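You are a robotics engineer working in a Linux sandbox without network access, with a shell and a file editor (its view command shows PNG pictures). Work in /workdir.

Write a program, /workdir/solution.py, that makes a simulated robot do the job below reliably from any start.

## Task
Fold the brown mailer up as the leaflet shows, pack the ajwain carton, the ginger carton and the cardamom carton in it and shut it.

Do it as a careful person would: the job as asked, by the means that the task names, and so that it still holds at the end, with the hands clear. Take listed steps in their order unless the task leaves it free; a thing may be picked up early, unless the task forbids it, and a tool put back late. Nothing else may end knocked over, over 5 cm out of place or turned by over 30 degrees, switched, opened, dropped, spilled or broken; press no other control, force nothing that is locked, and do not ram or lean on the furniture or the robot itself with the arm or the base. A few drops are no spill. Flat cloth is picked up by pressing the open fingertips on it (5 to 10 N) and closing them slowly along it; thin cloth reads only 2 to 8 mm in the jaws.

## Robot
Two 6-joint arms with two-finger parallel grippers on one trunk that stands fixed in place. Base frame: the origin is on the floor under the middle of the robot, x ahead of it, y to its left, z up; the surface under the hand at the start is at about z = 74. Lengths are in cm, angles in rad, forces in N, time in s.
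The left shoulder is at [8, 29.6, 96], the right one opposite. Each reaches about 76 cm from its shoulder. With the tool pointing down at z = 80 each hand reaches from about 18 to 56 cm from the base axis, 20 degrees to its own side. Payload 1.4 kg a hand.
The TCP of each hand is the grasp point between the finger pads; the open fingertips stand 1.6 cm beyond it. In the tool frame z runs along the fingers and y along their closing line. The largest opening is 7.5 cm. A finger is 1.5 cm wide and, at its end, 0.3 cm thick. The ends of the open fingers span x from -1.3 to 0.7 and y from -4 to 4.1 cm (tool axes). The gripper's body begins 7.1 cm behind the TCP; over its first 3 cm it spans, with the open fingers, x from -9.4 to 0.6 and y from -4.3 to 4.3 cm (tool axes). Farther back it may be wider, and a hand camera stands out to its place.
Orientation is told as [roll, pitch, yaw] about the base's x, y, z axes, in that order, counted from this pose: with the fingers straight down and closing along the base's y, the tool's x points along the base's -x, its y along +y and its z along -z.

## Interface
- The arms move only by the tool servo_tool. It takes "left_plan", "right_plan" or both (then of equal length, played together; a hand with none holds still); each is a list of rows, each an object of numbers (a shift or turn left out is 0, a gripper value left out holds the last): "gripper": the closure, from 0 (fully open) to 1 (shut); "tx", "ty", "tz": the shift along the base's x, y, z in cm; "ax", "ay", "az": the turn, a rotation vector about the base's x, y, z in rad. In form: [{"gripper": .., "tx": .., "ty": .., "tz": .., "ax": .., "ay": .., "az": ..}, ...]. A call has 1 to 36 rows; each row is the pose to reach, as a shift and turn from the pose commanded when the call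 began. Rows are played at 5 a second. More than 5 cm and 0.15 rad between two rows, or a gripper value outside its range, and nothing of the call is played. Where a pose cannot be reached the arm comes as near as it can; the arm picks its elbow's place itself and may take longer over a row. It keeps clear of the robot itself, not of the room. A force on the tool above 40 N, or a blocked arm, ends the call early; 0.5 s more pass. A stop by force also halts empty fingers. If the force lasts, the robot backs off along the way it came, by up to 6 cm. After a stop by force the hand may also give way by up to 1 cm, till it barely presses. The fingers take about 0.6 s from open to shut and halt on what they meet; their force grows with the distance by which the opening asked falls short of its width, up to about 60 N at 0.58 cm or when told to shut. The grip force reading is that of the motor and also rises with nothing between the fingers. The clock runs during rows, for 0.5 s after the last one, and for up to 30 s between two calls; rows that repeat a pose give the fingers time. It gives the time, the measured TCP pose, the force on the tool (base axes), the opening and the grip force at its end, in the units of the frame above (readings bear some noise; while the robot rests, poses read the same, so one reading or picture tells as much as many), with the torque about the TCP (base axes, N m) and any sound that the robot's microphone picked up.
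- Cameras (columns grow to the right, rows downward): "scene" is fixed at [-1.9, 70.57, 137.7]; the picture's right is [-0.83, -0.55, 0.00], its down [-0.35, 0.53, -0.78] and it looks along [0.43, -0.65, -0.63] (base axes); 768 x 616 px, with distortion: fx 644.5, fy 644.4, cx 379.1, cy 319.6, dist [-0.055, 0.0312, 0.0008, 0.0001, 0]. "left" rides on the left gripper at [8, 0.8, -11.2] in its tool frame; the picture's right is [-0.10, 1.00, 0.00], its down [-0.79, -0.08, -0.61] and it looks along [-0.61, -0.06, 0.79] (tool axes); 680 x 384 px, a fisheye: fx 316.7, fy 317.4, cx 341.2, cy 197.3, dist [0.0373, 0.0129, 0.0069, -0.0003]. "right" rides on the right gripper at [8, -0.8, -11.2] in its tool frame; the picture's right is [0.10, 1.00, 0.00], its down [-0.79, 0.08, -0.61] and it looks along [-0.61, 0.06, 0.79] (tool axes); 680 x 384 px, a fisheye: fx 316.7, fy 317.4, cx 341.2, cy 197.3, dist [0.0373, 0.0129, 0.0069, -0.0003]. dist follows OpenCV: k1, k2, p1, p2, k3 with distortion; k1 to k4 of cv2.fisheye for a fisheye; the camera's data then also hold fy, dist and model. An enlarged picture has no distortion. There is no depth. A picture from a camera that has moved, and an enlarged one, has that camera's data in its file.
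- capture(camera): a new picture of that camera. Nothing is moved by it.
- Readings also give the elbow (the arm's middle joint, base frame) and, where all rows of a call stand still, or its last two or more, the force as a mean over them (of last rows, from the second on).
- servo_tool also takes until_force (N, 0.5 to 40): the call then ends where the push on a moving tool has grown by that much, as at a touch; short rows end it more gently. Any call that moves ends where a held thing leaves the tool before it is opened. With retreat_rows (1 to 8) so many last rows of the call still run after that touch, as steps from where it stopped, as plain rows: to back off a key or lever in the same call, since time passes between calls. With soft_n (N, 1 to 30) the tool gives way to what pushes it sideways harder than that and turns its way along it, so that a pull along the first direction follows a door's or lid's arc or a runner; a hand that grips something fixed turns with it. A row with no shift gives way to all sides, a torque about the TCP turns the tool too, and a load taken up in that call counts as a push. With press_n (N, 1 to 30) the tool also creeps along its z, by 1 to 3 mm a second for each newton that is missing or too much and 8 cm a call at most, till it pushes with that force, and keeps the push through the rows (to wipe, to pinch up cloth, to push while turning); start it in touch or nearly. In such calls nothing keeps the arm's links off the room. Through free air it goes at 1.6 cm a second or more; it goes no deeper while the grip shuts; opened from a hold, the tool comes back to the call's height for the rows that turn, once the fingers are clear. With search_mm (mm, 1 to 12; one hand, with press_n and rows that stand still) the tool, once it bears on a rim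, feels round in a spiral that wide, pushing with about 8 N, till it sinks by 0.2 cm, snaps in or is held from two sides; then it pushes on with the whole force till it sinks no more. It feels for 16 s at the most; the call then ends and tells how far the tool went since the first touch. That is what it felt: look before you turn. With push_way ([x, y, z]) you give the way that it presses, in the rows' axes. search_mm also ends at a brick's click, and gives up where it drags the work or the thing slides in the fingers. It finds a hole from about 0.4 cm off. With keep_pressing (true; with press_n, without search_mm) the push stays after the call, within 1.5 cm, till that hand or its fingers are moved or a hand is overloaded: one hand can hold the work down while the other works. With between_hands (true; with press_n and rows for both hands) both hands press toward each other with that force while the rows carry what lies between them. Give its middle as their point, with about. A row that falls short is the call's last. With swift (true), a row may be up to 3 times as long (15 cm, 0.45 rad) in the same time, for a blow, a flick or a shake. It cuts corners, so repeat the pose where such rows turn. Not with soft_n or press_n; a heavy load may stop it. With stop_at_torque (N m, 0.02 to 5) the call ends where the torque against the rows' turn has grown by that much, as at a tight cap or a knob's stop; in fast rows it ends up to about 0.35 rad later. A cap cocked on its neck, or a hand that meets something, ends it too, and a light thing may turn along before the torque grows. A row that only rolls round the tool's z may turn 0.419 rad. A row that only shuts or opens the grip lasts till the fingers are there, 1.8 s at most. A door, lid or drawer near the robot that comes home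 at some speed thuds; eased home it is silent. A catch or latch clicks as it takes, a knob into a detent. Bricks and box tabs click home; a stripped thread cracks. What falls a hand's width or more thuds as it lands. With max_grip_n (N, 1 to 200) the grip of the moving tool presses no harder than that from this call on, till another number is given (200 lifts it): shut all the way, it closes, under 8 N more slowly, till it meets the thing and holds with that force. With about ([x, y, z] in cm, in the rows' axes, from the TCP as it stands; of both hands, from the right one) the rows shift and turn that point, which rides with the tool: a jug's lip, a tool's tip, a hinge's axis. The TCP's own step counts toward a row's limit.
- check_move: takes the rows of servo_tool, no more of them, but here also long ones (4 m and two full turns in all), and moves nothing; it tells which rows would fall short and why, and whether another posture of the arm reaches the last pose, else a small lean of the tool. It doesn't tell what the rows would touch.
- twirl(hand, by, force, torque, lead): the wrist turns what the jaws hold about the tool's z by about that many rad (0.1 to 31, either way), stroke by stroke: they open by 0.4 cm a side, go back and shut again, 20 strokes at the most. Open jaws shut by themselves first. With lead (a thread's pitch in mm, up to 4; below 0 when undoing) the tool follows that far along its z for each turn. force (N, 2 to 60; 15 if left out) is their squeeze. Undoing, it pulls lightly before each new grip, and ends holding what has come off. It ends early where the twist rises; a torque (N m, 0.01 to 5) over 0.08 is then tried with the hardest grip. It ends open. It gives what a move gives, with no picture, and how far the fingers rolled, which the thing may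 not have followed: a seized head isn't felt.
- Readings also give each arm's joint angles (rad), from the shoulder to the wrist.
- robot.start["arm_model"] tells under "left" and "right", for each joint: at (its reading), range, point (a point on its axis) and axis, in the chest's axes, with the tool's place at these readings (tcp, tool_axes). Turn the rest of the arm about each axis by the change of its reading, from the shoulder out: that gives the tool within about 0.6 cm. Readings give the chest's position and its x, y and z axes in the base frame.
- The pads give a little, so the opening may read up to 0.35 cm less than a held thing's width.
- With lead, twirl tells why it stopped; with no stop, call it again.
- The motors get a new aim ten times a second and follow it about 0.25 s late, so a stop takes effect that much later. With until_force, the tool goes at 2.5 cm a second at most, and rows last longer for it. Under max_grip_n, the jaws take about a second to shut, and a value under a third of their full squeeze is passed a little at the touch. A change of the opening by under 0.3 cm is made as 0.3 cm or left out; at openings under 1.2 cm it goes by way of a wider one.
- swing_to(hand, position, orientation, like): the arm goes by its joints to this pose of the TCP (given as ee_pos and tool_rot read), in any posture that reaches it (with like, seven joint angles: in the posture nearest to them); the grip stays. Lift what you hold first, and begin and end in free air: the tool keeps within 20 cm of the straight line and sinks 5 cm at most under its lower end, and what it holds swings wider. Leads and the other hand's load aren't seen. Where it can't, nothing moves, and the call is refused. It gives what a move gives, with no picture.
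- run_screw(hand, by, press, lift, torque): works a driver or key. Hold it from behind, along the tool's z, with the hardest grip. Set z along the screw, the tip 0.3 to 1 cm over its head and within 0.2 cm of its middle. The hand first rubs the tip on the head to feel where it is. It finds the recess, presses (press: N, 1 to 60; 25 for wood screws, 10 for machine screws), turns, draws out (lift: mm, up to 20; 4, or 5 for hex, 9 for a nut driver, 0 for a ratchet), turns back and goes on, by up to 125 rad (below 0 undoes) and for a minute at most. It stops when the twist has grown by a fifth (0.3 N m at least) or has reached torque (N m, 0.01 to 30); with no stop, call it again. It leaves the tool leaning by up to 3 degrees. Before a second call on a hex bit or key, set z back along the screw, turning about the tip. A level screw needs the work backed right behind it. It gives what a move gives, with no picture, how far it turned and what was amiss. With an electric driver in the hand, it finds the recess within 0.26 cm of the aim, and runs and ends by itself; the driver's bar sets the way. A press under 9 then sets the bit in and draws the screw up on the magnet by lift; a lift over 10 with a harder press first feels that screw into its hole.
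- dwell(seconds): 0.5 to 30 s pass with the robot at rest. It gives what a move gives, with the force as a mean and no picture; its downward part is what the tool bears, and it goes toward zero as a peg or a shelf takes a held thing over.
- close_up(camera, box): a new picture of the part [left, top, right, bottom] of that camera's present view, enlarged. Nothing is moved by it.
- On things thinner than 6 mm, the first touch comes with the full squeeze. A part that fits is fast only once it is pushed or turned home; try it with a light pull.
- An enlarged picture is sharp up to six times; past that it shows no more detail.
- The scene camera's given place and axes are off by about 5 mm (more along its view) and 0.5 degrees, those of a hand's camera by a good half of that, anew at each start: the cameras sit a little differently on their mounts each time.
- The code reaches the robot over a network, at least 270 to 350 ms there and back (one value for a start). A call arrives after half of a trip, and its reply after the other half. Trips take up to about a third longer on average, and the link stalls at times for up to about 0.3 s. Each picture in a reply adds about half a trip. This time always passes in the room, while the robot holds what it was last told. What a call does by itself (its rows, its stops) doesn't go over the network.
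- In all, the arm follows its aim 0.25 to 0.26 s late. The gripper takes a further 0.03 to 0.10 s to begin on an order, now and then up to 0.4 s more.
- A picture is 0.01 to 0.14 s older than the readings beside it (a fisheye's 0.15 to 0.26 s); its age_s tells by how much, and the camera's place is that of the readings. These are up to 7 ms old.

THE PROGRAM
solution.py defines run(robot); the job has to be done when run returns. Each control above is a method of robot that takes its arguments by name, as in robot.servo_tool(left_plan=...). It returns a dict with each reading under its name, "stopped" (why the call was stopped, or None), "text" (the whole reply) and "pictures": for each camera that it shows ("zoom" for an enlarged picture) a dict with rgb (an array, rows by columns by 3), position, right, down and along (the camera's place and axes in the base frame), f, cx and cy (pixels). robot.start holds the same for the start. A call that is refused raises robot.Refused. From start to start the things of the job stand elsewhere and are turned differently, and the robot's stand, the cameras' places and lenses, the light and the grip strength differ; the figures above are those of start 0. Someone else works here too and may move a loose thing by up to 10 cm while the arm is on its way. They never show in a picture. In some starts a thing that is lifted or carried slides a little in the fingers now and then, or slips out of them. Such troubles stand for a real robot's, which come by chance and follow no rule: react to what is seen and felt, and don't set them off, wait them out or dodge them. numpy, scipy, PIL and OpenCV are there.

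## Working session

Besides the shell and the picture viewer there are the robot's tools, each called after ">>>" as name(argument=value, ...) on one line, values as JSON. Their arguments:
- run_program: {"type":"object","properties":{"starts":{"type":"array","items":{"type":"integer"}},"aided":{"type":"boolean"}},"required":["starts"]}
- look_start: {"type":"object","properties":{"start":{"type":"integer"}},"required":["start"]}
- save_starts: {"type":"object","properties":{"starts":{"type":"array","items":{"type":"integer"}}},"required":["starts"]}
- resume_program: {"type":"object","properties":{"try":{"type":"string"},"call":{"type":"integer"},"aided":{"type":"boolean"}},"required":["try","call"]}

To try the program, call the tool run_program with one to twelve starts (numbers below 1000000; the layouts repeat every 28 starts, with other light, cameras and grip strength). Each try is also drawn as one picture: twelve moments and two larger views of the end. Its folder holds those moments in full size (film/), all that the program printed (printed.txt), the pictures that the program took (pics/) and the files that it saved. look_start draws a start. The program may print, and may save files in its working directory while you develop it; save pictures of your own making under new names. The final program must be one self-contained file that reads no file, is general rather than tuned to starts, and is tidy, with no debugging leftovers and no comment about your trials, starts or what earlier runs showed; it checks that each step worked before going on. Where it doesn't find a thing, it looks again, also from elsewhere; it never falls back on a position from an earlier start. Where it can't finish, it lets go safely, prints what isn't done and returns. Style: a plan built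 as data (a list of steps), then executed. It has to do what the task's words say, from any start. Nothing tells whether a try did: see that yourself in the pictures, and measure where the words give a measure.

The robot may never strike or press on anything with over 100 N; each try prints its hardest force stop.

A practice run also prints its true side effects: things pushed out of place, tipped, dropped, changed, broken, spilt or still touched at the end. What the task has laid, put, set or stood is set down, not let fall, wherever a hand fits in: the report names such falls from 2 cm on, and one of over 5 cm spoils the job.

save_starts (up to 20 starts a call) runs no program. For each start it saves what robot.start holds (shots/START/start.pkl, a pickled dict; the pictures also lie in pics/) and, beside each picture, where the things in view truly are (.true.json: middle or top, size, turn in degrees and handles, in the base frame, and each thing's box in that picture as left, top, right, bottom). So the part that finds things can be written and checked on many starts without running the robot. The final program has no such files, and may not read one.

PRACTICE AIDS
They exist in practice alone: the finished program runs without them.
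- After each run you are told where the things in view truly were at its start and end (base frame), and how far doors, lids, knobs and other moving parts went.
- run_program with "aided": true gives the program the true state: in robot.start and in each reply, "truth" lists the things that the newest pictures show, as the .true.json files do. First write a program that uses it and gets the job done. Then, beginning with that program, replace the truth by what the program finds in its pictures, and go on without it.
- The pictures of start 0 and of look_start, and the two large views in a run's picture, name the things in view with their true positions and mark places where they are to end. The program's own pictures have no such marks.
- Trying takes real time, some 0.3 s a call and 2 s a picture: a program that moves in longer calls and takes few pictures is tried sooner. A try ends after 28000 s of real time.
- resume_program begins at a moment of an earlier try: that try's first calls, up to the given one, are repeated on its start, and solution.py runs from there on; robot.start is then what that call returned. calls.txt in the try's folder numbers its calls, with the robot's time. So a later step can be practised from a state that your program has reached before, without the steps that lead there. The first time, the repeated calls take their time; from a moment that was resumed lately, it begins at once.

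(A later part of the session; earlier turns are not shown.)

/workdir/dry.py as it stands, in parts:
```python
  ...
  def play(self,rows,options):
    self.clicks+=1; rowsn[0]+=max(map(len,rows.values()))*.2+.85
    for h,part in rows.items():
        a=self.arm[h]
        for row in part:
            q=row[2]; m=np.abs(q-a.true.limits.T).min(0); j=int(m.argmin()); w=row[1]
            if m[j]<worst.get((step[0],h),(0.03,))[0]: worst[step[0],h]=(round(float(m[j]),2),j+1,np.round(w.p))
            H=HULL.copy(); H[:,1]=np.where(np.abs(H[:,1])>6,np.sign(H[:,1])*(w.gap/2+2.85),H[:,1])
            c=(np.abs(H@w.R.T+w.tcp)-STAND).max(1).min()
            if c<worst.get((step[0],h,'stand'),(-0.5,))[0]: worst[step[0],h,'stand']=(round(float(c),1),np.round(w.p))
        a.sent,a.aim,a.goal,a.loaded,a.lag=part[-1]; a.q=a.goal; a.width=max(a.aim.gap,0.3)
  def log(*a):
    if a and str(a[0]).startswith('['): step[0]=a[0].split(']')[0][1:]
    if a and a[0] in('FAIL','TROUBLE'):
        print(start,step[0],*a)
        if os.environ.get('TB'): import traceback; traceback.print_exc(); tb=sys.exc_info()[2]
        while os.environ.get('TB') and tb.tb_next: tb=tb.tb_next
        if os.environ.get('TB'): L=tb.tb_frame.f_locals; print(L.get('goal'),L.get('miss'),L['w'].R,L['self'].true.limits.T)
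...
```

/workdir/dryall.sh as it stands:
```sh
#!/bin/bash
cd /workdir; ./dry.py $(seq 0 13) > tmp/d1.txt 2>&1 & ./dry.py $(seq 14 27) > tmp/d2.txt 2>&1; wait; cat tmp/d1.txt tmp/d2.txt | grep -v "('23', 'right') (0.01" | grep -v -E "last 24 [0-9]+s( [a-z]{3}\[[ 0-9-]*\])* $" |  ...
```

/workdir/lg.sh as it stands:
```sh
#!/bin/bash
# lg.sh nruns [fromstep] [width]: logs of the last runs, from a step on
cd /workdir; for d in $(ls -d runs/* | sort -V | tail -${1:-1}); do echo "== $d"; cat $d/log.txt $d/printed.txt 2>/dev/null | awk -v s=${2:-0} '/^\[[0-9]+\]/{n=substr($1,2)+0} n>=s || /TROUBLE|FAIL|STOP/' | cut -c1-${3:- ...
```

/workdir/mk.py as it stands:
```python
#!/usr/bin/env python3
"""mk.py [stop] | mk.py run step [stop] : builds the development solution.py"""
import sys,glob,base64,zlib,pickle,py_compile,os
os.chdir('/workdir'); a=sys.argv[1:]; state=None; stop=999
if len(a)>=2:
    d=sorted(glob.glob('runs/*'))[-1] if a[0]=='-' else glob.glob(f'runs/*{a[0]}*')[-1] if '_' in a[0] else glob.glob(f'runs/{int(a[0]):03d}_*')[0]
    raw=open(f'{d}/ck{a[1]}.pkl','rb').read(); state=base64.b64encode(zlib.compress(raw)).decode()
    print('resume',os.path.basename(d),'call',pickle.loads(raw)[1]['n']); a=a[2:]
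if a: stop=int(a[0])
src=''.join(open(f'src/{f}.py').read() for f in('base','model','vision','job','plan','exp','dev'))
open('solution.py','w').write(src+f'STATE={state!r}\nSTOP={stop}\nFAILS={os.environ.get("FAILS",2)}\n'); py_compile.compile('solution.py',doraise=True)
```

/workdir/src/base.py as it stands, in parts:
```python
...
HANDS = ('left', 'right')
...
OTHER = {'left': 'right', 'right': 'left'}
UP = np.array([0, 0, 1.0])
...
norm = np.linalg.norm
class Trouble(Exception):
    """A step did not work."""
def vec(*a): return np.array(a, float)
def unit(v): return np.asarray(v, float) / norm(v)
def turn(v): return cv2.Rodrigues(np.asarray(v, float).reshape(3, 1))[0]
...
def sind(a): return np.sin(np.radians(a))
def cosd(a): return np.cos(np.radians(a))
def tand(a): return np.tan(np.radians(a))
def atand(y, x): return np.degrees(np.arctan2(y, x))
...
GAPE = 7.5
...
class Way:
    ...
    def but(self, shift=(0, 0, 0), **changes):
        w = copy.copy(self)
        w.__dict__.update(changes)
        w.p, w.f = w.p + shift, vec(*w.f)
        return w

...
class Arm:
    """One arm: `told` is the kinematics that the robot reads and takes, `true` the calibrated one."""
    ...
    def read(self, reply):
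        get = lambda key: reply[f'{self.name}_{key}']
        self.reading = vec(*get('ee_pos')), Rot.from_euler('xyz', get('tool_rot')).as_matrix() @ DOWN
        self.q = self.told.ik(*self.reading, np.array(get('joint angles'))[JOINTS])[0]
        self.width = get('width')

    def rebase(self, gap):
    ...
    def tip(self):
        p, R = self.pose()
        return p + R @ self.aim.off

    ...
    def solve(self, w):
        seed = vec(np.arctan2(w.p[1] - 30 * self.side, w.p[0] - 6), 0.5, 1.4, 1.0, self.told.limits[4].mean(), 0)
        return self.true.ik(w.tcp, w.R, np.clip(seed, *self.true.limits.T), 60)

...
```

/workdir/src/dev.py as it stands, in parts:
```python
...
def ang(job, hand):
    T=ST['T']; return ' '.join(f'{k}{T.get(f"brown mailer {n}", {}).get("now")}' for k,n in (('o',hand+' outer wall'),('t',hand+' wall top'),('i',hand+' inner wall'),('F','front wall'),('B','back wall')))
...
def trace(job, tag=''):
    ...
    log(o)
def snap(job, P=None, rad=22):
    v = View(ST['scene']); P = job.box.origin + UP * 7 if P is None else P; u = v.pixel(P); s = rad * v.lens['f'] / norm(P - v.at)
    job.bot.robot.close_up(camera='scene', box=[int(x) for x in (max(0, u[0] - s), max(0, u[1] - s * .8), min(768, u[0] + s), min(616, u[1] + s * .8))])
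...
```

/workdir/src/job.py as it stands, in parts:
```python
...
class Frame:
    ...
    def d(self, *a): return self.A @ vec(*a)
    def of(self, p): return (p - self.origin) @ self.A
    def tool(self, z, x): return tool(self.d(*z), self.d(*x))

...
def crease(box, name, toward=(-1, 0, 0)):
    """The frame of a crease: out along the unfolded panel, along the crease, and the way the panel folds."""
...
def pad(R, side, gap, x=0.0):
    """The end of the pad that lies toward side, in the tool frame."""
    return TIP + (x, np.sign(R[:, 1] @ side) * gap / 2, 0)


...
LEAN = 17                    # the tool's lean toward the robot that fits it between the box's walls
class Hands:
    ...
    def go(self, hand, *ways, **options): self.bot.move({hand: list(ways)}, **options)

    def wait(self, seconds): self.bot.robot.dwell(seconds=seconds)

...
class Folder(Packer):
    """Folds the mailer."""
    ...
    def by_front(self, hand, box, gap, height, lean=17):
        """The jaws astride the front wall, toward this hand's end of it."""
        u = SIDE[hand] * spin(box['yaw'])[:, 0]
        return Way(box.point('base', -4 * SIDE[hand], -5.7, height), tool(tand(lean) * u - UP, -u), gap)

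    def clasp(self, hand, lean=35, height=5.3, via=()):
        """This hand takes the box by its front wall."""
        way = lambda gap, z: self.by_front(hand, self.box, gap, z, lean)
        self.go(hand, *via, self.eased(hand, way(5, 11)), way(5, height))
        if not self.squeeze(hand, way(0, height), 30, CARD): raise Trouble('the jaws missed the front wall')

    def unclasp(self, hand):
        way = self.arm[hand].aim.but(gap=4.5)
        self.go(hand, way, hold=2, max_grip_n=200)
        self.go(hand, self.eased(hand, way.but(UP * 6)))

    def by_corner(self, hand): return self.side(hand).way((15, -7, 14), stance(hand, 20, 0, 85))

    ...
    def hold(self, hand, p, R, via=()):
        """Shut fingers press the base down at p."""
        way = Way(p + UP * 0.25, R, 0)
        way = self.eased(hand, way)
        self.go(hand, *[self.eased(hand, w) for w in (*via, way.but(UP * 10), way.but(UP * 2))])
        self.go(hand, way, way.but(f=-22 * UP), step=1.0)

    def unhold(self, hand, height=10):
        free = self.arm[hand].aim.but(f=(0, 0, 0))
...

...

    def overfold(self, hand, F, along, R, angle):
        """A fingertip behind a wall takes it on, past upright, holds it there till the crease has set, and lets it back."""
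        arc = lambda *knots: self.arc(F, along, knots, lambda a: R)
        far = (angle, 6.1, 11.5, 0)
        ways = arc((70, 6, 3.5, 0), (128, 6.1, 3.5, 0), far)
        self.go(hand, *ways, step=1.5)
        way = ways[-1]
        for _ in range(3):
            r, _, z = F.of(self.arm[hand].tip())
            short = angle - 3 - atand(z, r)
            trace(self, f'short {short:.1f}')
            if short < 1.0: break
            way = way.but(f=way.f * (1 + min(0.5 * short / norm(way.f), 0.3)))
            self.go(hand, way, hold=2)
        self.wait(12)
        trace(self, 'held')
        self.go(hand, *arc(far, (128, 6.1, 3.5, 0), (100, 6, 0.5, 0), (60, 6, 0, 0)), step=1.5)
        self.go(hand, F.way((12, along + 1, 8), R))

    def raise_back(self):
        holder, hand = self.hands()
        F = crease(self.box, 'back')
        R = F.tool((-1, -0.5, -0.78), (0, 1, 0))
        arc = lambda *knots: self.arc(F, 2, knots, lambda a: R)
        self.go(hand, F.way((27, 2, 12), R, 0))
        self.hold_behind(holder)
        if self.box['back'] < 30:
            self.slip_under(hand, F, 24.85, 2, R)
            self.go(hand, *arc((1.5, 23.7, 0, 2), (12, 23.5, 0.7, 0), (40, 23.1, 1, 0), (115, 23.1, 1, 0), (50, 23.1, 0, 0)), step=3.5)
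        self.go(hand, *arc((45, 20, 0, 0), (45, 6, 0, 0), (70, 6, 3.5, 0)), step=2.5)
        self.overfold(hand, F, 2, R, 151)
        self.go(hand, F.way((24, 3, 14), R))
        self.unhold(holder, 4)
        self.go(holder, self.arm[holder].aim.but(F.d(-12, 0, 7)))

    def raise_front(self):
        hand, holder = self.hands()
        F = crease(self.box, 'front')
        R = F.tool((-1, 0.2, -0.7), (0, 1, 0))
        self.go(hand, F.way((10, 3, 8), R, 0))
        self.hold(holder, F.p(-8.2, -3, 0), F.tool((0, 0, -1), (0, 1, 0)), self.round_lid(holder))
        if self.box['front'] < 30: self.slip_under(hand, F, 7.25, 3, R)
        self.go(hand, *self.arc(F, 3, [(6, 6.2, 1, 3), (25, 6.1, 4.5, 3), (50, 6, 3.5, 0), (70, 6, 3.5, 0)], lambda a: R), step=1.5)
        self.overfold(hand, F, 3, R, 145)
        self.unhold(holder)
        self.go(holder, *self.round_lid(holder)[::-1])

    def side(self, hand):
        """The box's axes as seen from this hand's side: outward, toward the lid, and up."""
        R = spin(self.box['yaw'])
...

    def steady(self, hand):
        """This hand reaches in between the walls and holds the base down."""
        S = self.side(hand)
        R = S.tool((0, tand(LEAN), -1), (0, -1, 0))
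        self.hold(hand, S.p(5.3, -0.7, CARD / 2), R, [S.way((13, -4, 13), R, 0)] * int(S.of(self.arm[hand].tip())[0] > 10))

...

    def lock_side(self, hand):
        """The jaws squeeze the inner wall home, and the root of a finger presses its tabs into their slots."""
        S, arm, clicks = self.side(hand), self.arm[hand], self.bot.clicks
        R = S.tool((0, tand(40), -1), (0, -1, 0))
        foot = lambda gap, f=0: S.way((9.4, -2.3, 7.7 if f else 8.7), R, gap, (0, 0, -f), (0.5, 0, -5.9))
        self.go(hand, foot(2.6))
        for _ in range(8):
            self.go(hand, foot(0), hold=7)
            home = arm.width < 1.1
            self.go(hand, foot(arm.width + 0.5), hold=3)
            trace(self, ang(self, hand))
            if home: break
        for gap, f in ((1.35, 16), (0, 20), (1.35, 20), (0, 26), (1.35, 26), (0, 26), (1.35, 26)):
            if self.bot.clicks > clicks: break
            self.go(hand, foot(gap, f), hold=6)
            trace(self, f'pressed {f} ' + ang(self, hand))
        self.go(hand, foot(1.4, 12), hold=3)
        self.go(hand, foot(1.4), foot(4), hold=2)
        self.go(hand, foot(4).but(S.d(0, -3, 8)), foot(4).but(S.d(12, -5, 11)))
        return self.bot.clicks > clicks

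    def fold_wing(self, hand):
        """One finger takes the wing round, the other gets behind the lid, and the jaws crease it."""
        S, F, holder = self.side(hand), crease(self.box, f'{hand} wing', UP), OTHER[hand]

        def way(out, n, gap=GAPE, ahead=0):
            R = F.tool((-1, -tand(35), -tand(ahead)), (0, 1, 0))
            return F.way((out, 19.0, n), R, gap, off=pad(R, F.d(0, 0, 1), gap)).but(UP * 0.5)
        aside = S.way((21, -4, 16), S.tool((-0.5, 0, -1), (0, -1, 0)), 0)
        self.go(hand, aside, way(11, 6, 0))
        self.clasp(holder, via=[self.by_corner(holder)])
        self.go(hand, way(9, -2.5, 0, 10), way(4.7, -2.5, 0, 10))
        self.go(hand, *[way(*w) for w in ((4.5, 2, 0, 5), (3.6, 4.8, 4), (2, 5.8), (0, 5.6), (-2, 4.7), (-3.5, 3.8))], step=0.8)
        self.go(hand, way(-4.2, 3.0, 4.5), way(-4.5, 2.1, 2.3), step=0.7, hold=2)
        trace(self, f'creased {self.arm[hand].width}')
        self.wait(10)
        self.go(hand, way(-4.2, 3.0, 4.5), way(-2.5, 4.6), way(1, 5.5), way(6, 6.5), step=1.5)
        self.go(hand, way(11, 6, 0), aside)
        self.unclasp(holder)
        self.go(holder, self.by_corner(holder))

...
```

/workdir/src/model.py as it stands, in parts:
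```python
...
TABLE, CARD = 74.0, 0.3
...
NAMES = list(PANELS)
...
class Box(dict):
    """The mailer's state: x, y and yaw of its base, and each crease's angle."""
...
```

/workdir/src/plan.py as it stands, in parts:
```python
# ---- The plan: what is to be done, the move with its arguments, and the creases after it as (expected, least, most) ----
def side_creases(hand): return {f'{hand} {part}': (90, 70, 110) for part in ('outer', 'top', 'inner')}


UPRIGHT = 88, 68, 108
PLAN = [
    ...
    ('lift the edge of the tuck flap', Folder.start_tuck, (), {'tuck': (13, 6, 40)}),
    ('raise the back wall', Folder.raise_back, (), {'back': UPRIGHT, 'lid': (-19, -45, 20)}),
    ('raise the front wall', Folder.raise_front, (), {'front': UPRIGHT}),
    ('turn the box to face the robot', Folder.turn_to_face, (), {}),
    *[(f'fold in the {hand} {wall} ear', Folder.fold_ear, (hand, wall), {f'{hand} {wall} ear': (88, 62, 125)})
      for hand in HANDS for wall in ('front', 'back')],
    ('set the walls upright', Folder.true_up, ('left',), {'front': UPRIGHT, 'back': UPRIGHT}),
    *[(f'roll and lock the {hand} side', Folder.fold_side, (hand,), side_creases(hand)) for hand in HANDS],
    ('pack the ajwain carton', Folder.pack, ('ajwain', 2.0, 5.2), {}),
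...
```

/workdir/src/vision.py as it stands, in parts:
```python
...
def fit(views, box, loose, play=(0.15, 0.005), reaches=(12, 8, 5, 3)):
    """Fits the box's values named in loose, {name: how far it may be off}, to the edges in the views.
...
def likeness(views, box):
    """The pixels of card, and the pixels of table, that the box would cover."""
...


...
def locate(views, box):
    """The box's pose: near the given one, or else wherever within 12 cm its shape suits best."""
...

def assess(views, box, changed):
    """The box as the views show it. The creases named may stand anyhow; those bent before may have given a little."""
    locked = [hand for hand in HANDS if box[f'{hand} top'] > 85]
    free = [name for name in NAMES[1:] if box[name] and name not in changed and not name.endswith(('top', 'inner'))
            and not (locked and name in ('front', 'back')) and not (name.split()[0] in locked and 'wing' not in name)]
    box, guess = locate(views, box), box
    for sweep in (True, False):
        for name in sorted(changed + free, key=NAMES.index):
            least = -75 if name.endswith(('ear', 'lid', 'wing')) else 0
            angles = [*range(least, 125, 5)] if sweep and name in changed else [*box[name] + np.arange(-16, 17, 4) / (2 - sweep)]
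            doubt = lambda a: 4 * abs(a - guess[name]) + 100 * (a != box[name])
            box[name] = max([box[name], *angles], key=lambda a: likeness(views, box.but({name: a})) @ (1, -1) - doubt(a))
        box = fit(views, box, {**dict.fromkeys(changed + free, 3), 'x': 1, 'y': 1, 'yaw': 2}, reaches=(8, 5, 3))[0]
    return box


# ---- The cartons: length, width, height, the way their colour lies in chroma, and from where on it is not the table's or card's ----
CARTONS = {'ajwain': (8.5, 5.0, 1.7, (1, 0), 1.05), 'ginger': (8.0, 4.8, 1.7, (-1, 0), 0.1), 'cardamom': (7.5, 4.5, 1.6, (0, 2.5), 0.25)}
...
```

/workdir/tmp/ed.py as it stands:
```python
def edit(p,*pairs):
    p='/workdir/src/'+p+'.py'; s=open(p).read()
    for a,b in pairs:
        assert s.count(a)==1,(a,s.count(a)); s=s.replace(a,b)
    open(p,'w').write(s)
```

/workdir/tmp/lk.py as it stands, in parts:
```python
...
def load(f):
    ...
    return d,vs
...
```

```bash
cd /workdir && python3 - <<'E'
import sys; sys.path.insert(0,'tmp')
from ed import edit
s=open('src/vision.py').read()
a=s.index('def assess('); b=s.index('# ---- The cartons')
s=s[:a]+'''def bends(box, name, sweep):
    """The ways that a crease might stand: anyhow, or near its angle. A side may be straight, curled, or stand in the box."""
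    if not sweep: return [{name: box[name] + d} for d in (-16, -12, -8, -4, -2, 2, 4, 8, 12, 16)]
    if not name.endswith('outer'): return [{name: a} for a in range(-75 * name.endswith(('ear', 'lid', 'wing')), 125, 5)]
    shapes = [(a, 2, 2) for a in range(0, 70, 5)] + [(a, 45, 66) for a in range(20, 75, 5)] + [(90, 70, 110)]
    return [{name.replace('outer', part): a for part, a in zip(('outer', 'top', 'inner'), shape)} for shape in shapes]


def assess(views, box, changed):
    """The box as the views show it. The creases named may stand anyhow; those bent before may have given a little."""
    fixed = [name for hand in HANDS if box[f'{hand} outer'] > 80 for name in NAMES
             if name.startswith(hand) and 'wing' not in name or name in ('front', 'back') and box[f'{hand} top'] > 85]
    free = [name for name in NAMES[1:] if name in changed or box[name] and name not in fixed and not name.endswith(('top', 'inner'))]
    box, guess = locate(views, box), box
    for first in (True, False):
        for name in free:
            options = [box] + [box.but(bend) for bend in bends(box, name, first and name in changed)]
            box = max(options, key=lambda b: likeness(views, b) @ (1, -1) - 4 * abs(b[name] - guess[name]) - 100 * (b != box))
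        box = fit(views, box, {**dict.fromkeys(free, 3), 'x': 1, 'y': 1, 'yaw': 2}, reaches=(8, 5, 3))[0]
    return box


'''+s[b:]
open('src/vision.py','w').write(s)
edit('base',("        self.width = get('width')\n","        self.width, self.felt = get('width'), norm(get('contact_force'))\n"))
s=open('src/job.py').read()
a=s.index('    def overfold('); b=s.index('    def raise_back')
s=s[:a]+'''    def overfold(self, hand, F, along, R, angle):
        """A fingertip behind a wall takes it on, far past upright, keeps it there till the crease has set, and lets it back."""
        arc = lambda *knots: self.arc(F, along, knots, lambda a: R)
        far, push = (angle, 6.1, 11.5, 0), 11.5
        ways = arc((70, 6, 3.5, 0), (128, 6.1, 3.5, 0), far)
        self.go(hand, *ways, step=1.5)
        for _ in range(9):
            r, _, z = F.of(self.arm[hand].tip())
            short = angle - 3 - atand(z, r)
            log(f'  short {short:.1f} push {push:.0f} felt {self.arm[hand].felt:.0f}', ang(self, hand)[-12:])
            push = np.clip(push + np.clip(0.5 * short - 2 * (short < -0.5), -4, 2.5 * (self.arm[hand].felt < 33)), 5, 22)
            self.go(hand, ways[-1].but(f=unit(ways[-1].f) * push), hold=4)
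        trace(self, 'held')
        self.go(hand, *arc((angle, 6.1, min(push, 11.5), 0), (128, 6.1, 3.5, 0), (100, 6, 0.5, 0), (60, 6, 0, 0)), step=1.5)
        self.go(hand, F.way((12, along + 1, 8), R))

'''+s[b:]
a=s.index('    def steady('); b=s.index('    def lock_side')
s=s[:a]+'''    def beside(self, hand, gap=0):
        S = self.side(hand)
        return S.way((22, -4, 15), S.tool((-0.5, 0, -1), (0, -1, 0)), gap)

    def steady(self, hand):
        """This hand reaches in between the walls and holds the base down."""
        S = self.side(hand)
        R = S.tool((0, tand(LEAN), -1), (0, -1, 0))
        self.hold(hand, S.p(5.3, -0.7, CARD / 2), R, [S.way((13, -4, 13), R, 0)] * int(S.of(self.arm[hand].tip())[0] > 10))

    def unsteady(self, hand):
        self.unhold(hand, 11)
        self.go(hand, self.arm[hand].aim.but(self.side(hand).d(10, -4, 3)))

    def fold_ear(self, hand, wall):
        S, name = self.side(hand), f'{hand} {wall} ear'
        F = crease(self.box, name, UP)
        R = lambda a: S.tool((-1, 0, -1.15), (0, np.interp(a, (-55, -10), (-0.35, -0.1)), 1))
        arc = lambda *knots: [w.but(UP * (TABLE + 2.1 - w.p[2])) for w in self.arc(F, 5.65 + 2, knots, R, behind=0.55)]
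        rest = min(self.box[name], 20)
        reach = arc((rest - 36, 4.6, 0, 0), (rest - 4, 4.3, 0, 0), (rest + 30, 4.3, 1.7, 0), (90, 4.4, 1.7, 0), (150, 4.3, 1.7, 0))
        self.steady(OTHER[hand])
        self.go(hand, self.beside(hand), S.way((21, 0, 8), R(0)), reach[0].but(S.d(7, 0, 1)), reach[0])
        self.go(hand, *reach, step=1.5)
        trace(self, 'over')
        self.wait(4)
        self.go(hand, *arc((150, 4.3, 1.7, 0), (120, 4.4, 0, 0), (60, 4.6, 0, 0)), step=1.5)
        self.go(hand, S.way((19, 0, 5), R(0)), self.beside(hand))
        self.unsteady(OTHER[hand])

    def side_arc(self, hand, *knots):
        S, F = self.side(hand), crease(self.box, f'{hand} outer')
        return self.arc(F, -2.8, knots, lambda a: S.tool((-sind(55), tand(np.interp(a, (15, 70), (17, 40))), -cosd(55)), (0, -1, 0)))

    def start_side(self, hand):
        """The other hand tips the box up by its front; a finger gets under the side's flap, and bends it up a little."""
        S, holder, R = self.side(hand), OTHER[hand], self.side_arc(hand, (0, 0, 0, 0), (0, 0, 0, 0))[0].R
        under = lambda u, z: S.way((u, -2.8, z), R, 0)
        self.go(hand, under(26, 14), under(28, 9), under(27.5, 1))
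        self.clasp(holder, LEAN, 5, [self.by_corner(holder)])
        self.go(holder, self.by_front(holder, self.box, 0, 7), hold=1)
        self.go(hand, under(27, 0.4), under(23.7, 0.4), step=1.5)
        self.go(holder, self.by_front(holder, self.box, 0, 5.1), step=1, hold=1)
        self.unclasp(holder)
        self.steady(holder)
        self.go(hand, *self.side_arc(hand, (2, 13.9, 0, 0), (14, 13.8, 1, 0), (48, 13.6, 1, 0)), step=2.5, hold=10)
        trace(self, 'bent')
        self.go(hand, *self.side_arc(hand, (48, 13.6, 1, 0), (6, 13.8, 0, 0)), under(28, 2), under(28, 9), self.beside(hand), step=2.5)
        self.unsteady(holder)

    def fold_side(self, hand):
        self.steady(OTHER[hand])
        self.true_up(hand)
        if self.box[f'{hand} outer'] < 80: self.roll_side(hand)
        else: self.go(hand, self.beside(hand), self.on_wall(hand, 4).but(self.side(hand).d(0, -3, 8)), self.on_wall(hand, 4))
        locked = self.lock_side(hand)
        self.unsteady(OTHER[hand])
        if not locked: raise Trouble(f'the tabs of the {hand} side did not click')
        self.box = self.box.but({f'{hand} top': 90, f'{hand} inner': 90, 'front': 89, 'back': 89})

    def true_up(self, hand):
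        """Nudges the back and the front in from outside, till they stand upright."""
        S = self.side(hand)
        R = S.tool((-1, 0, -1), (0, -0.1, 1))
        self.go(hand, self.beside(hand), S.way((20, -2, 12), R))
        for s in (1, -1):
            way = lambda u, v, z, f=0: S.way((u, v * s, z), R, 0, (0, -f * s, 0))
            self.go(hand, way(19, 4, 9), way(17, 9, 7), way(14, 9, 4.5), way(8, 8.8, 4))
            self.go(hand, way(8, 7.2, 4), way(8, 6.2, 4, 3 + 0.6 * s), step=1, hold=2)
            trace(self, 'nudged')
            self.go(hand, way(8, 8.5, 4), way(14, 9, 4.5), way(17, 9, 7), way(19, 4, 9))
        self.go(hand, self.beside(hand))

    def roll_side(self, hand):
        """A finger raises the side, and the jaws roll its inner wall over the ears."""
        S, F, outer = self.side(hand), crease(self.box, f'{hand} outer'), self.box[f'{hand} outer']
        R = lambda tilt: S.tool((-sind(tilt), tand(40), -cosd(tilt)), (0, -1, 0))
        knots = ((115, 5.9, 50, 1), (140, 5.7, 28, 6.5), (165, 5.5, 15, 7.5), (190, 5.5, 10, 7.2), (215, 5.5, 5, 5.6), (238, 5.6, 0, 4), (255, 5.7, 0, 2.6))
        if self.box[f'{hand} top'] < 25:
            ways = self.side_arc(hand, (3, 13.6, 0, 0), (outer + 6, 13.8, 1, 0), (100, 13.6, 1, 0))
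            self.go(hand, ways[0].but(S.d(4.5, 0, 11)), ways[0].but(S.d(4.5, 0, 0.5)))
        else:
            ways = self.arc(F, -2.8, ((outer - 25, 6, 0, 0), (outer + 10, 6, 2, 0), (90, 6, 2, 0)), lambda a: R(np.interp(a, (30, 90), (62, 24))), GAPE)
            ways, knots = [w.but(off=pad(w.R, S.d(1, 0, -1), GAPE)) for w in ways], knots[3:]
            self.go(hand, ways[0].but(S.d(4, 0, 1)))
        self.go(hand, *ways, step=2.5)
        trace(self, 'up')
        for angle, r, tilt, gap in knots:
            Q = turn(vec(0, -np.radians(angle), 0))
            p = vec(9.5, 2.8, 7.9) + Q @ vec(r, 0, -0.5)
            self.go(hand, S.way(p, R(tilt), gap, Q @ vec(0, 0, 2.4 * (angle < 200)), pad(R(tilt), S.d(-1, 0, 0), gap)), step=1.5)
        trace(self, 'rolled')

    def on_wall(self, hand, gap, press=0):
        """The jaws astride a side wall, their roots over its top or pressing on it."""
        S = self.side(hand)
        return S.way((9.4, -2.3, 7.7 if press else 8.7), S.tool((0, tand(40), -1), (0, -1, 0)), gap, (0, 0, -press), (0.5, 0, -5.9))

'''+s[b:]
open('src/job.py','w').write(s)
edit('job',("""        R = S.tool((0, tand(40), -1), (0, -1, 0))
        foot = lambda gap, f=0: S.way((9.4, -2.3, 7.7 if f else 8.7), R, gap, (0, 0, -f), (0.5, 0, -5.9))
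""","""        foot = lambda *a: self.on_wall(hand, *a)
"""),
("""            trace(self, ang(self, hand))
            if home""","""            if home"""),
("((1.35, 16), (0, 20), (1.35, 20), (0, 26), (1.35, 26), (0, 26), (1.35, 26))","((1.35, 16), (0, 20), (1.35, 20), (0, 24), (1.35, 24))"),
("            trace(self, f'pressed {f} ' + ang(self, hand))\n","            log(f'  pressed {f} ' + ang(self, hand), *(f'{a.felt:.0f}' for a in self.arm.values()))\n"),
("""        self.go(hand, way, way.but(f=-22 * UP), step=1.0)
""","""        self.go(hand, way, way.but(f=-19 * UP), step=1.0)
        self.go(hand, way.but(f=-(19 + np.clip(30 - self.arm[hand].felt, -7, 3)) * UP))
        log('  holding', hand, round(self.arm[hand].felt))
"""),
("self.overfold(hand, F, 2, R, 151)","self.overfold(hand, F, 2, R, 154)"),
("self.overfold(hand, F, 3, R, 145)","self.overfold(hand, F, 3, R, 150)"),
("""        aside = S.way((21, -4, 16), S.tool((-0.5, 0, -1), (0, -1, 0)), 0)
        self.go(hand, aside, way(11, 6, 0))""","""        self.go(hand, self.beside(hand), way(11, 6, 0))"""),
("self.go(hand, way(11, 6, 0), aside)","self.go(hand, way(11, 6, 0), self.beside(hand))"))
edit('plan',("""def side_creases(hand): return {f'{hand} {part}': (90, 70, 110) for part in ('outer', 'top', 'inner')}


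""","""def ears(wall): return {f'{hand} {wall} ear': (-25, -80, 30) for hand in HANDS}


"""),
("{'back': UPRIGHT, 'lid': (-19, -45, 20)}","{'back': UPRIGHT, 'lid': (-10, -45, 20), **ears('back')}"),
("{'front': UPRIGHT}),\n    ('turn","{'front': UPRIGHT, **ears('front')}),\n    ('turn"),
("    ('set the walls upright', Folder.true_up, ('left',), {'front': UPRIGHT, 'back': UPRIGHT}),\n",
 "    *[(f'lift the edge of the {hand} side', Folder.start_side, (hand,), {f'{hand} outer': (16, 8, 70)}) for hand in HANDS],\n"),
("side_creases(hand))","{f'{hand} outer': (90, 80, 100)})"))
edit('dev',("    log(o)\ndef snap","    log(re.sub(r' e[-0-9.,]+ P', lambda m: ' P' if max(map(abs, eval(m[0][2:-2]))) < 0.35 else m[0], o))\ndef snap"))
E
sed -i 's/last 24/last 25/; s/(.23., .right.) (0.01/(.24., .right.) (0.01/' dryall.sh; sed -i "s/a.width=max(a.aim.gap,0.3)/a.width=max(a.aim.gap,0.3); a.felt=25/" dry.py; ./mk.py && ./dry.py 23 5; OLD=1 python3 tmp/lk.py 088_start5 088_start21 2>&1 | cut -c1-150 | grep -E " 1[2-5] "
```

```text
23 24 TROUBLE the right hand cannot reach [44. -6. 92.]
23 last 24 853s ajw[54 46] gin[36 49]
5 24 TROUBLE the right hand cannot reach [44. -6. 92.]
5 last 24 872s ajw[36 46] gin[54 46] car[ 38 -46]
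_start5 12 0.7s leak0.2 err 0.1,0.1,-0.1 L:-10/-17 lfe:94/90
_start5 13 0.7s leak0.3 err 0.1,-0.1,-0.0 lbe:-58/-74
_start5 14 1.2s leak0.1 err 0.0,-0.0,0.7 lbe:-63/-74 lt:65/70 li:-2/108
_start5 15 0.8s leak0.4 err -0.1,0.0,0.4 lbe:-63/-74 lo:120/90 lt:11/69 li:1/109
start21 12 0.8s leak0.4 err -0.1,-0.3,-0.0 lfe:94/87
start21 13 1.3s leak0.4 err -0.1,-0.2,0.4 lfe:93/88 lbe:82/86
start21 14 0.9s leak0.2 err 0.1,-0.2,-0.1 lfe:94/87 lbe:81/86 rfe:95/91
```

```bash
cd /workdir && cat > tmp/o.py <<'E'
import pickle
exec(''.join(open(f'/workdir/src/{f}.py').read() for f in('base','model','vision','job')))
st=pickle.load(open('/workdir/shots/23/start.pkl','rb')); A={h:Arm(h,st) for h in HANDS}
np.set_printoptions(precision=2,suppress=True,linewidth=200)
def marg(h,w):
    q,m=A[h].solve(w); d=np.abs(q-A[h].true.limits.T).min(0)
    return f'X{d.argmin()+1}  ' if m>0.05 else f'{d.min():.2f}' 
E
cat > tmp/t.py <<'E'
exec(open('tmp/o.py').read())
for k in (0.6,0.9,1.3):
  for lid in (0,-10,-20,-28):
    b=Box(40,0,-90).but(dict(back=89,lid=lid)); F=crease(b,'tuck',(0,-1,0))
    def way(angle,u=6):
        Q=turn(vec(0,-np.radians(angle),0)); return F.way(Q@(4.2,u,0),F.tool(Q@(-k,-1,0),Q@(1,0,0)),0)
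    print(k,lid,marg('right',way(12,13).but(UP)),'|',*[marg('right',way(a)) for a in (12,30,50,70,90,104,115)])
E
python3 tmp/t.py
```

```text
0.6 0 0.50 | 0.20 0.23 0.29 0.38 X4   X4   X4  
0.6 -10 0.46 | 0.21 0.22 0.27 0.34 0.26 X4   X4  
0.6 -20 0.17 | X2   0.22 0.25 0.31 0.39 0.19 X4  
0.6 -28 X4   | 0.23 0.23 0.24 0.29 0.36 0.41 0.14
0.9 0 0.46 | 0.21 0.23 0.29 0.37 X4   X4   X4  
0.9 -10 0.41 | 0.22 0.23 0.26 0.33 0.23 X4   X4  
0.9 -20 0.09 | X2   0.23 0.25 0.30 0.38 0.13 X4  
0.9 -28 X4   | X4   0.24 0.25 0.29 0.35 0.38 0.06
1.3 0 0.40 | 0.19 0.20 0.26 0.35 X4   X4   X3  
1.3 -10 0.34 | 0.21 0.20 0.24 0.31 0.22 X4   X4  
1.3 -20 X4   | 0.14 0.21 0.23 0.28 0.37 0.09 X4  
1.3 -28 X4   | X4   0.23 0.23 0.26 0.33 0.37 0.00
```

```bash
cd /workdir && python3 - <<'E'
import sys; sys.path.insert(0,'tmp')
from ed import edit
edit('job',("""        S, holder, first = self.side(hand), OTHER[hand], self.box['tuck']
        F = crease(self.box, 'tuck', S.d(1, 0, 0))

        def way(angle, gap, u=6.0, push=0):
            Q = turn(vec(0, -np.radians(angle), 0))
""","""        S, holder, first = self.side(hand), OTHER[hand], self.box['tuck']

        def way(angle, gap, u=6.0, push=0):
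            lid = np.interp(angle, (60, 95), (self.box['lid'], min(self.box['lid'], -21)))
            F, Q = crease(self.box.but(dict(lid=lid)), 'tuck', S.d(1, 0, 0)), turn(vec(0, -np.radians(angle), 0))
"""))
E
./mk.py && ./dry.py 23
```

```text
23 last 25 918s ajw[54 46] gin[36 49]
```

>>> run_program(starts=[21,24,5], aided=true)

```text
start 21: the program ran to its end; ended at 920 s after 437 calls; force stops 0; side effects: none; picture: runs/089_start21/film.png
truly, at the start (base frame, cm): brown mailer middle [44.2, -9.6, 74.1], turned -24.0 degrees; ajwain carton middle [23.2, 13.3, 74.8], turned 24.0 degrees; brown mailer inside top [44.4, -9.2, 74.3], turned -24.0 degrees; ginger carton middle [25.4, 33.5, 74.8], turned -61.0 degrees; cardamom carton middle [22.4, -41.4, 74.8], turned -121.0 degrees; brown mailer front wall middle [40.4, -18.0, 74.1], turned to 0.0 degrees (shut 90.0, open 0.0); brown mailer left inner wall middle [24.7, -0.8, 74.1], turned to 0.0 degrees (shut 90.0, open 0.0); brown mailer left wall top middle [28.2, -2.4, 74.1], turned to 0.0 degrees (shut 90.0, open 0.0); brown mailer left front ear middle [29.5, -13.0, 74.1], turned to -0.0 degrees (shut 90.0, open 0.0); brown mailer left outer wall middle [31.9, -4.1, 74.1], turned to -0.0 degrees (shut 90.0, open 0.0); brown mailer left back ear middle [37.0, 3.7, 74.1], turned to 0.0 degrees (shut 90.0, open 0.0); brown mailer left lid wing middle [41.3, 11.9, 74.1], turned to 0.0 degrees (shut 90.0, open 0.0); brown mailer right front ear middle [51.4, -22.8, 74.1], turned to -0.0 degrees (shut 90.0, open 0.0); brown mailer back wall middle [48.0, -1.1, 74.1], turned to -0.0 degrees (shut 90.0, open 0.0); brown mailer right outer wall middle [56.5, -15.1, 74.1], turned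 to -0.0 degrees (shut 90.0, open 0.0); brown mailer right wall top middle [60.2, -16.7, 74.1], turned to 0.0 degrees (shut 90.0, open 0.0)
truly, at the end (base frame, cm): brown mailer middle [39.3, -1.2, 74.1], turned -93.0 degrees; ajwain carton middle [37.2, 21.4, 74.8], turned -3.0 degrees; brown mailer inside top [39.7, -1.2, 74.3], turned -93.0 degrees; ginger carton middle [49.5, 45.5, 74.8], turned -90.0 degrees; cardamom carton middle [30.2, -41.6, 74.8], turned -121.0 degrees; brown mailer right lid wing middle [45.7, -13.0, 86.7], turned to -1.2 degrees (shut 90.0, open 0.0); brown mailer left outer wall middle [39.8, 8.6, 77.8], turned to 89.7 degrees (shut 90.0, open 0.0); brown mailer left wall top middle [39.8, 8.3, 81.5], turned to 80.2 degrees (shut 90.0, open 0.0); brown mailer left inner wall middle [39.8, 7.9, 78.0], turned to 99.2 degrees (shut 90.0, open 0.0); brown mailer right wall top middle [38.7, -10.7, 81.5], turned to 90.0 degrees (shut 90.0, open 0.0); brown mailer left back ear middle [43.0, 8.1, 77.7], turned to 89.5 degrees (shut 90.0, open 0.0); brown mailer left lid wing middle [46.8, 9.8, 86.8], turned to 1.0 degrees (shut 90.0, open 0.0); brown mailer right outer wall middle [38.7, -11.0, 77.8], turned to 89.6 degrees (shut 90.0, open 0.0); brown mailer right back ear middle [41.9, -10.9, 77.7], turned to 89.5 degrees (shut 90.0, open 0.0); brown mailer right inner wall middle [38.8, -10.3, 77.9], turned to 89.5 degrees (shut 90.0, open 0.0); brown mailer tuck flap middle [47.6, -1.7, 95.4], turned to 11.6 degrees (shut 90.0, open 0.0)
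truly, parts that move: brown mailer front wall turns from 90 (shut) to 0 (open) degrees: 0 at the start, 0 to 151.2 on the way, 90.7 at the end; brown mailer left inner wall turns from 90 (shut) to 0 (open) degrees: 0 at the start, -0.5 to 112.9 on the way, 99.2 at the end; brown mailer left wall top turns from 90 (shut) to 0 (open) degrees: 0 at the start, -0.7 to 81.3 on the way, 80.2 at the end; brown mailer left front ear turns from 90 (shut) to 0 (open) degrees: -0 at the start, -44.4 to 153.5 on the way, 89.5 at the end; brown mailer left outer wall turns from 90 (shut) to 0 (open) degrees: -0 at the start, -0 to 90.3 on the way, 89.7 at the end; brown mailer left back ear turns from 90 (shut) to 0 (open) degrees: 0 at the start, -62.2 to 151.2 on the way, 89.5 at the end; brown mailer left lid wing turns from 90 (shut) to 0 (open) degrees: 0 at the start, -0.7 to 1.1 on the way, 1 at the end; brown mailer right front ear turns from 90 (shut) to 0 (open) degrees: -0 at the start, -44.4 to 156 on the way, 89.5 at the end

start 24: the program ran to its end; ended at 866 s after 378 calls; force stops 2, the hardest at 76 N; side effects: mailer right side is still touched; mailer left side is still touched; mailer left roll is still touched; mailer left inner is still touched; picture: runs/089_start24/film.png
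truly, at the start (base frame, cm): brown mailer middle [46.0, 8.2, 74.1], turned -48.0 degrees; ajwain carton middle [44.4, 49.8, 74.8], turned 76.0 degrees; brown mailer inside top [46.3, 8.5, 74.3], turned -48.0 degrees; ginger carton middle [54.8, 42.7, 74.8], turned -143.0 degrees; cardamom carton middle [48.0, -16.8, 74.8], turned 147.0 degrees; brown mailer left inner wall middle [31.6, 24.0, 74.1], turned to 0.0 degrees (shut 90.0, open 0.0); brown mailer left wall top middle [34.3, 21.1, 74.1], turned to 0.0 degrees (shut 90.0, open 0.0); brown mailer left outer wall middle [36.9, 18.2, 74.1], turned to -0.0 degrees (shut 90.0, open 0.0); brown mailer front wall middle [39.2, 2.0, 74.1], turned to 0.0 degrees (shut 90.0, open 0.0); brown mailer left front ear middle [31.2, 10.9, 74.1], turned to -0.0 degrees (shut 90.0, open 0.0); brown mailer left back ear middle [44.7, 23.3, 74.1], turned to 0.0 degrees (shut 90.0, open 0.0); brown mailer right front ear middle [47.3, -6.9, 74.1], turned to -0.0 degrees (shut 90.0, open 0.0); brown mailer left lid wing middle [51.9, 29.0, 74.1], turned to 0.0 degrees (shut 90.0, open 0.0); brown mailer back wall middle [52.9, 14.5, 74.1], turned to -0.0 degrees (shut 90.0, open 0.0); brown mailer right outer wall middle [55.1, -1.8, 74.1], turned to -0.0 degrees (shut 90.0, open 0.0); brown mailer lid middle [59.7, 20.6, 74.1], turned to -0.0 degrees (shut 90.0, open 0.0)
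truly, at the end (base frame, cm): brown mailer middle [38.0, 6.4, 77.5], turned -91.0 degrees; ajwain carton middle [44.4, 49.8, 74.8], turned 76.0 degrees; ginger carton middle [54.8, 42.7, 74.8], turned -143.0 degrees; cardamom carton middle [37.6, -45.7, 74.8], turned 180.0 degrees; brown mailer left outer wall middle [38.1, 16.6, 84.4], turned to 55.4 degrees (shut 90.0, open 0.0); brown mailer left wall top middle [38.1, 17.5, 88.3], turned to 1.6 degrees (shut 90.0, open 0.0); brown mailer right outer wall middle [37.8, -6.5, 74.1], turned to 20.1 degrees (shut 90.0, open 0.0); brown mailer right front ear middle [33.8, -4.5, 77.7], turned to 72.5 degrees (shut 90.0, open 0.0); brown mailer left inner wall middle [38.1, 14.6, 90.6], turned to 69.9 degrees (shut 90.0, open 0.0); brown mailer left front ear middle [34.1, 14.4, 84.6], turned to 81.3 degrees (shut 90.0, open 0.0); brown mailer left back ear middle [42.2, 14.3, 84.7], turned to 80.2 degrees (shut 90.0, open 0.0); brown mailer right back ear middle [42.1, -4.7, 77.8], turned to 72.3 degrees (shut 90.0, open 0.0); brown mailer right wall top middle [37.8, -10.5, 74.2], turned to 0.7 degrees (shut 90.0, open 0.0); brown mailer right inner wall middle [37.8, -14.4, 74.2], turned to 0.6 degrees (shut 90.0, open 0.0); brown mailer front wall middle [31.5, 5.3, 80.8], turned to 77.5 degrees (shut 90.0, open 0.0); brown mailer left lid wing middle [48.1, 12.9, 92.6], turned to -0.4 degrees (shut 90.0, open 0.0)
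truly, parts that move: brown mailer left inner wall turns from 90 (shut) to 0 (open) degrees: 0 at the start, -0.5 to 120.8 on the way, 69.9 at the end; brown mailer left wall top turns from 90 (shut) to 0 (open) degrees: 0 at the start, -11.3 to 89.6 on the way, 1.6 at the end; brown mailer left outer wall turns from 90 (shut) to 0 (open) degrees: -0 at the start, -0 to 90.4 on the way, 55.4 at the end; brown mailer front wall turns from 90 (shut) to 0 (open) degrees: 0 at the start, 0 to 150 on the way, 77.5 at the end; brown mailer left front ear turns from 90 (shut) to 0 (open) degrees: -0 at the start, -39.7 to 153.3 on the way, 81.3 at the end; brown mailer left back ear turns from 90 (shut) to 0 (open) degrees: 0 at the start, -59.6 to 151.6 on the way, 80.2 at the end; brown mailer right front ear turns from 90 (shut) to 0 (open) degrees: -0 at the start, -39.7 to 155.3 on the way, 72.5 at the end; brown mailer left lid wing turns from 90 (shut) to 0 (open) degrees: 0 at the start, -3.3 to 1.4 on the way, -0.4 at the end

start 5: the program ran to its end; ended at 954 s after 439 calls; force stops 1, the hardest at 51 N; side effects: mailer is still touched; mailer right front ear is still touched; mailer right back ear is still touched; picture: runs/089_start5/film.png
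truly, at the start (base frame, cm): brown mailer middle [40.6, 1.7, 74.1], turned -111.0 degrees; ajwain carton middle [35.4, 27.9, 74.8], turned 58.0 degrees; brown mailer inside top [41.0, 1.6, 74.3], turned -111.0 degrees; ginger carton middle [48.4, 36.1, 74.8], turned 94.0 degrees; cardamom carton middle [43.6, -29.1, 74.8], turned -123.0 degrees; brown mailer left front ear middle [36.5, 16.2, 74.1], turned to -0.0 degrees (shut 90.0, open 0.0); brown mailer left wall top middle [47.0, 18.0, 74.1], turned to 0.0 degrees (shut 90.0, open 0.0); brown mailer left outer wall middle [45.5, 14.3, 74.1], turned to -0.0 degrees (shut 90.0, open 0.0); brown mailer left inner wall middle [48.4, 21.6, 74.1], turned to 0.0 degrees (shut 90.0, open 0.0); brown mailer front wall middle [32.0, 5.1, 74.1], turned to -0.0 degrees (shut 90.0, open 0.0); brown mailer left back ear middle [53.5, 9.6, 74.1], turned to 0.0 degrees (shut 90.0, open 0.0); brown mailer right inner wall middle [32.8, -18.2, 74.1], turned to 0.0 degrees (shut 90.0, open 0.0); brown mailer right front ear middle [27.7, -6.2, 74.1], turned to -0.0 degrees (shut 90.0, open 0.0); brown mailer back wall middle [49.3, -1.7, 74.1], turned to -0.0 degrees (shut 90.0, open 0.0); brown mailer right wall top middle [34.3, -14.6, 74.1], turned to 0.0 degrees (shut 90.0, open 0.0); brown mailer right outer wall middle [35.7, -10.9, 74.1], turned to -0.0 degrees (shut 90.0, open 0.0)
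truly, at the end (base frame, cm): brown mailer middle [39.5, 5.3, 74.1], turned -91.0 degrees; ajwain carton middle [39.0, 45.7, 74.8], turned 0.0 degrees; ginger carton middle [52.6, 45.5, 74.8], turned 0.0 degrees; brown mailer right front ear middle [35.7, -5.4, 77.8], turned to 62.3 degrees (shut 90.0, open 0.0); brown mailer left inner wall middle [39.8, 17.7, 83.0], turned to 67.6 degrees (shut 90.0, open 0.0); brown mailer right outer wall middle [39.3, -8.2, 74.9], turned to 11.7 degrees (shut 90.0, open 0.0); brown mailer right back ear middle [43.3, -5.4, 78.0], turned to 64.8 degrees (shut 90.0, open 0.0); brown mailer left wall top middle [39.8, 19.9, 80.0], turned to 15.3 degrees (shut 90.0, open 0.0); brown mailer left lid wing middle [48.7, 16.5, 86.3], turned to 1.0 degrees (shut 90.0, open 0.0); brown mailer right wall top middle [39.2, -12.1, 75.7], turned to 0.6 degrees (shut 90.0, open 0.0); brown mailer front wall middle [33.7, 5.4, 77.8], turned to 86.8 degrees (shut 90.0, open 0.0); brown mailer left back ear middle [43.4, 15.1, 78.0], turned to 81.4 degrees (shut 90.0, open 0.0); brown mailer left front ear middle [36.4, 15.0, 77.8], turned to 86.4 degrees (shut 90.0, open 0.0); brown mailer left outer wall middle [39.8, 17.5, 77.0], turned to 49.7 degrees (shut 90.0, open 0.0); brown mailer back wall middle [45.7, 5.1, 77.8], turned to 81.6 degrees (shut 90.0, open 0.0); brown mailer lid middle [48.5, 5.1, 86.4], turned to -16.1 degrees (shut 90.0, open 0.0)
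truly, parts that move: brown mailer left front ear turns from 90 (shut) to 0 (open) degrees: -0 at the start, -55.4 to 156.5 on the way, 86.4 at the end; brown mailer left wall top turns from 90 (shut) to 0 (open) degrees: 0 at the start, -6.1 to 74.6 on the way, 15.3 at the end; brown mailer left outer wall turns from 90 (shut) to 0 (open) degrees: -0 at the start, -0 to 90.4 on the way, 49.7 at the end; brown mailer left inner wall turns from 90 (shut) to 0 (open) degrees: 0 at the start, -0.7 to 116.5 on the way, 67.6 at the end; brown mailer front wall turns from 90 (shut) to 0 (open) degrees: -0 at the start, -0 to 154.3 on the way, 86.8 at the end; brown mailer left back ear turns from 90 (shut) to 0 (open) degrees: 0 at the start, -69.3 to 153.5 on the way, 81.4 at the end; brown mailer right inner wall turns from 90 (shut) to 0 (open) degrees: 0 at the start, 0 to 8.6 on the way, 1 at the end; brown mailer right front ear turns from 90 (shut) to 0 (open) degrees: -0 at the start, -55.4 to 157.2 on the way, 62.3 at the end
```

```bash
cd /workdir && ./lg.sh 3 7 150 | grep -E "==|^\[(7|8|1[6-9]|2.)\]|TROUBLE|FAIL|STOP|held|DONE|click" | cut -c1-130
```

```text
== runs/089_start5
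[7] raise the back wall call 166 t=275
  held M-0.1,-0.6 y0 B=157 Lid=-34 Tk=16 lbe=-66 lw=-1 rbe=-66 |l -2.0,-1.1,0.5 P1,2,-25 |r 2.0,0.4,2.8 P-0,-3,-6
[8] raise the front wall call 192 t=338
  held F=153 lfe=-54 rfe=-54 |l 2.8,-0.6,3.2 P0,3,-4
[16] roll and lock the left side call 316 t=682
TROUBLE the tabs of the left side did not click
TROUBLE the tabs of the left side did not click
STOP stopped in row 3 (left hand): the held thing left the tool; the commanded pose is now the measured one
STOP stopped in row 7 (right hand): the force on the tool passed its limit at 51 N (the readings are from after the stop); the com
TROUBLE a move ended early: stopped in row 7 (right hand): the force on the tool passed its limit at 51 N (the readings are from a
== runs/089_start21
TROUBLE the ajwain carton is not in the jaws
[7] raise the back wall call 172 t=274
  held M0.2,-0.6 y-1 B=154 Lid=-27 lbe=-58 rbe=-58 rw=-1 |l -2.0,0.3,2.9 P-0,-3,-7 |r 2.1,-1.2,0.6 e0.1,-0.4,0.2 P-1,3,-26
[8] raise the front wall call 198 t=336
  held F=150 lfe=-43 rfe=-43 |r -2.9,-0.7,3.3 P-0,3,-5
[16] roll and lock the left side call 323 t=676
TROUBLE the tabs of the left side did not click
   TEXT heard: click, click
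[17] roll and lock the right side call 392 t=828
   TEXT heard: click, click
[18] pack the ajwain carton call 424 t=899
STOP stopped in row 6 (left hand): the held thing left the tool; the commanded pose is now the measured one
TROUBLE a move ended early: stopped in row 6 (left hand): the held thing left the tool; the commanded pose is now the measured one
== runs/089_start24
[7] raise the back wall call 118 t=212
  held M0.4,-0.8 y0 B=155 Lid=-29 Tk=16 lbe=-60 rbe=-60 rw=-2 |l -2.1,0.4,2.9 P0,-6,-11 |r 2.2,-1.5,0.4 e0.2,-0.6,0 P-1,4,-26
[8] raise the front wall call 144 t=274
  held M0.3,-0.1 y0 F=149 lfe=-39 rfe=-39 |l 3.1,2.3,0.9 e0.1,-0.3,0.5 P0,0,-24 |r -3.0,-0.7,3.3 P-0,4,-5
[16] roll and lock the left side call 268 t=617
TROUBLE the tabs of the left side did not click
STOP stopped in row 3 (right hand): the force on the tool passed its limit at 40 N (the readings are from after the stop); the com
TROUBLE a move ended early: stopped in row 3 (right hand): the force on the tool passed its limit at 40 N (the readings are from a
STOP stopped in row 7 (right hand): the force on the tool passed its limit at 76 N (the readings are from after the stop); the com
TROUBLE a move ended early: stopped in row 7 (right hand): the force on the tool passed its limit at 76 N (the readings are from a
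```

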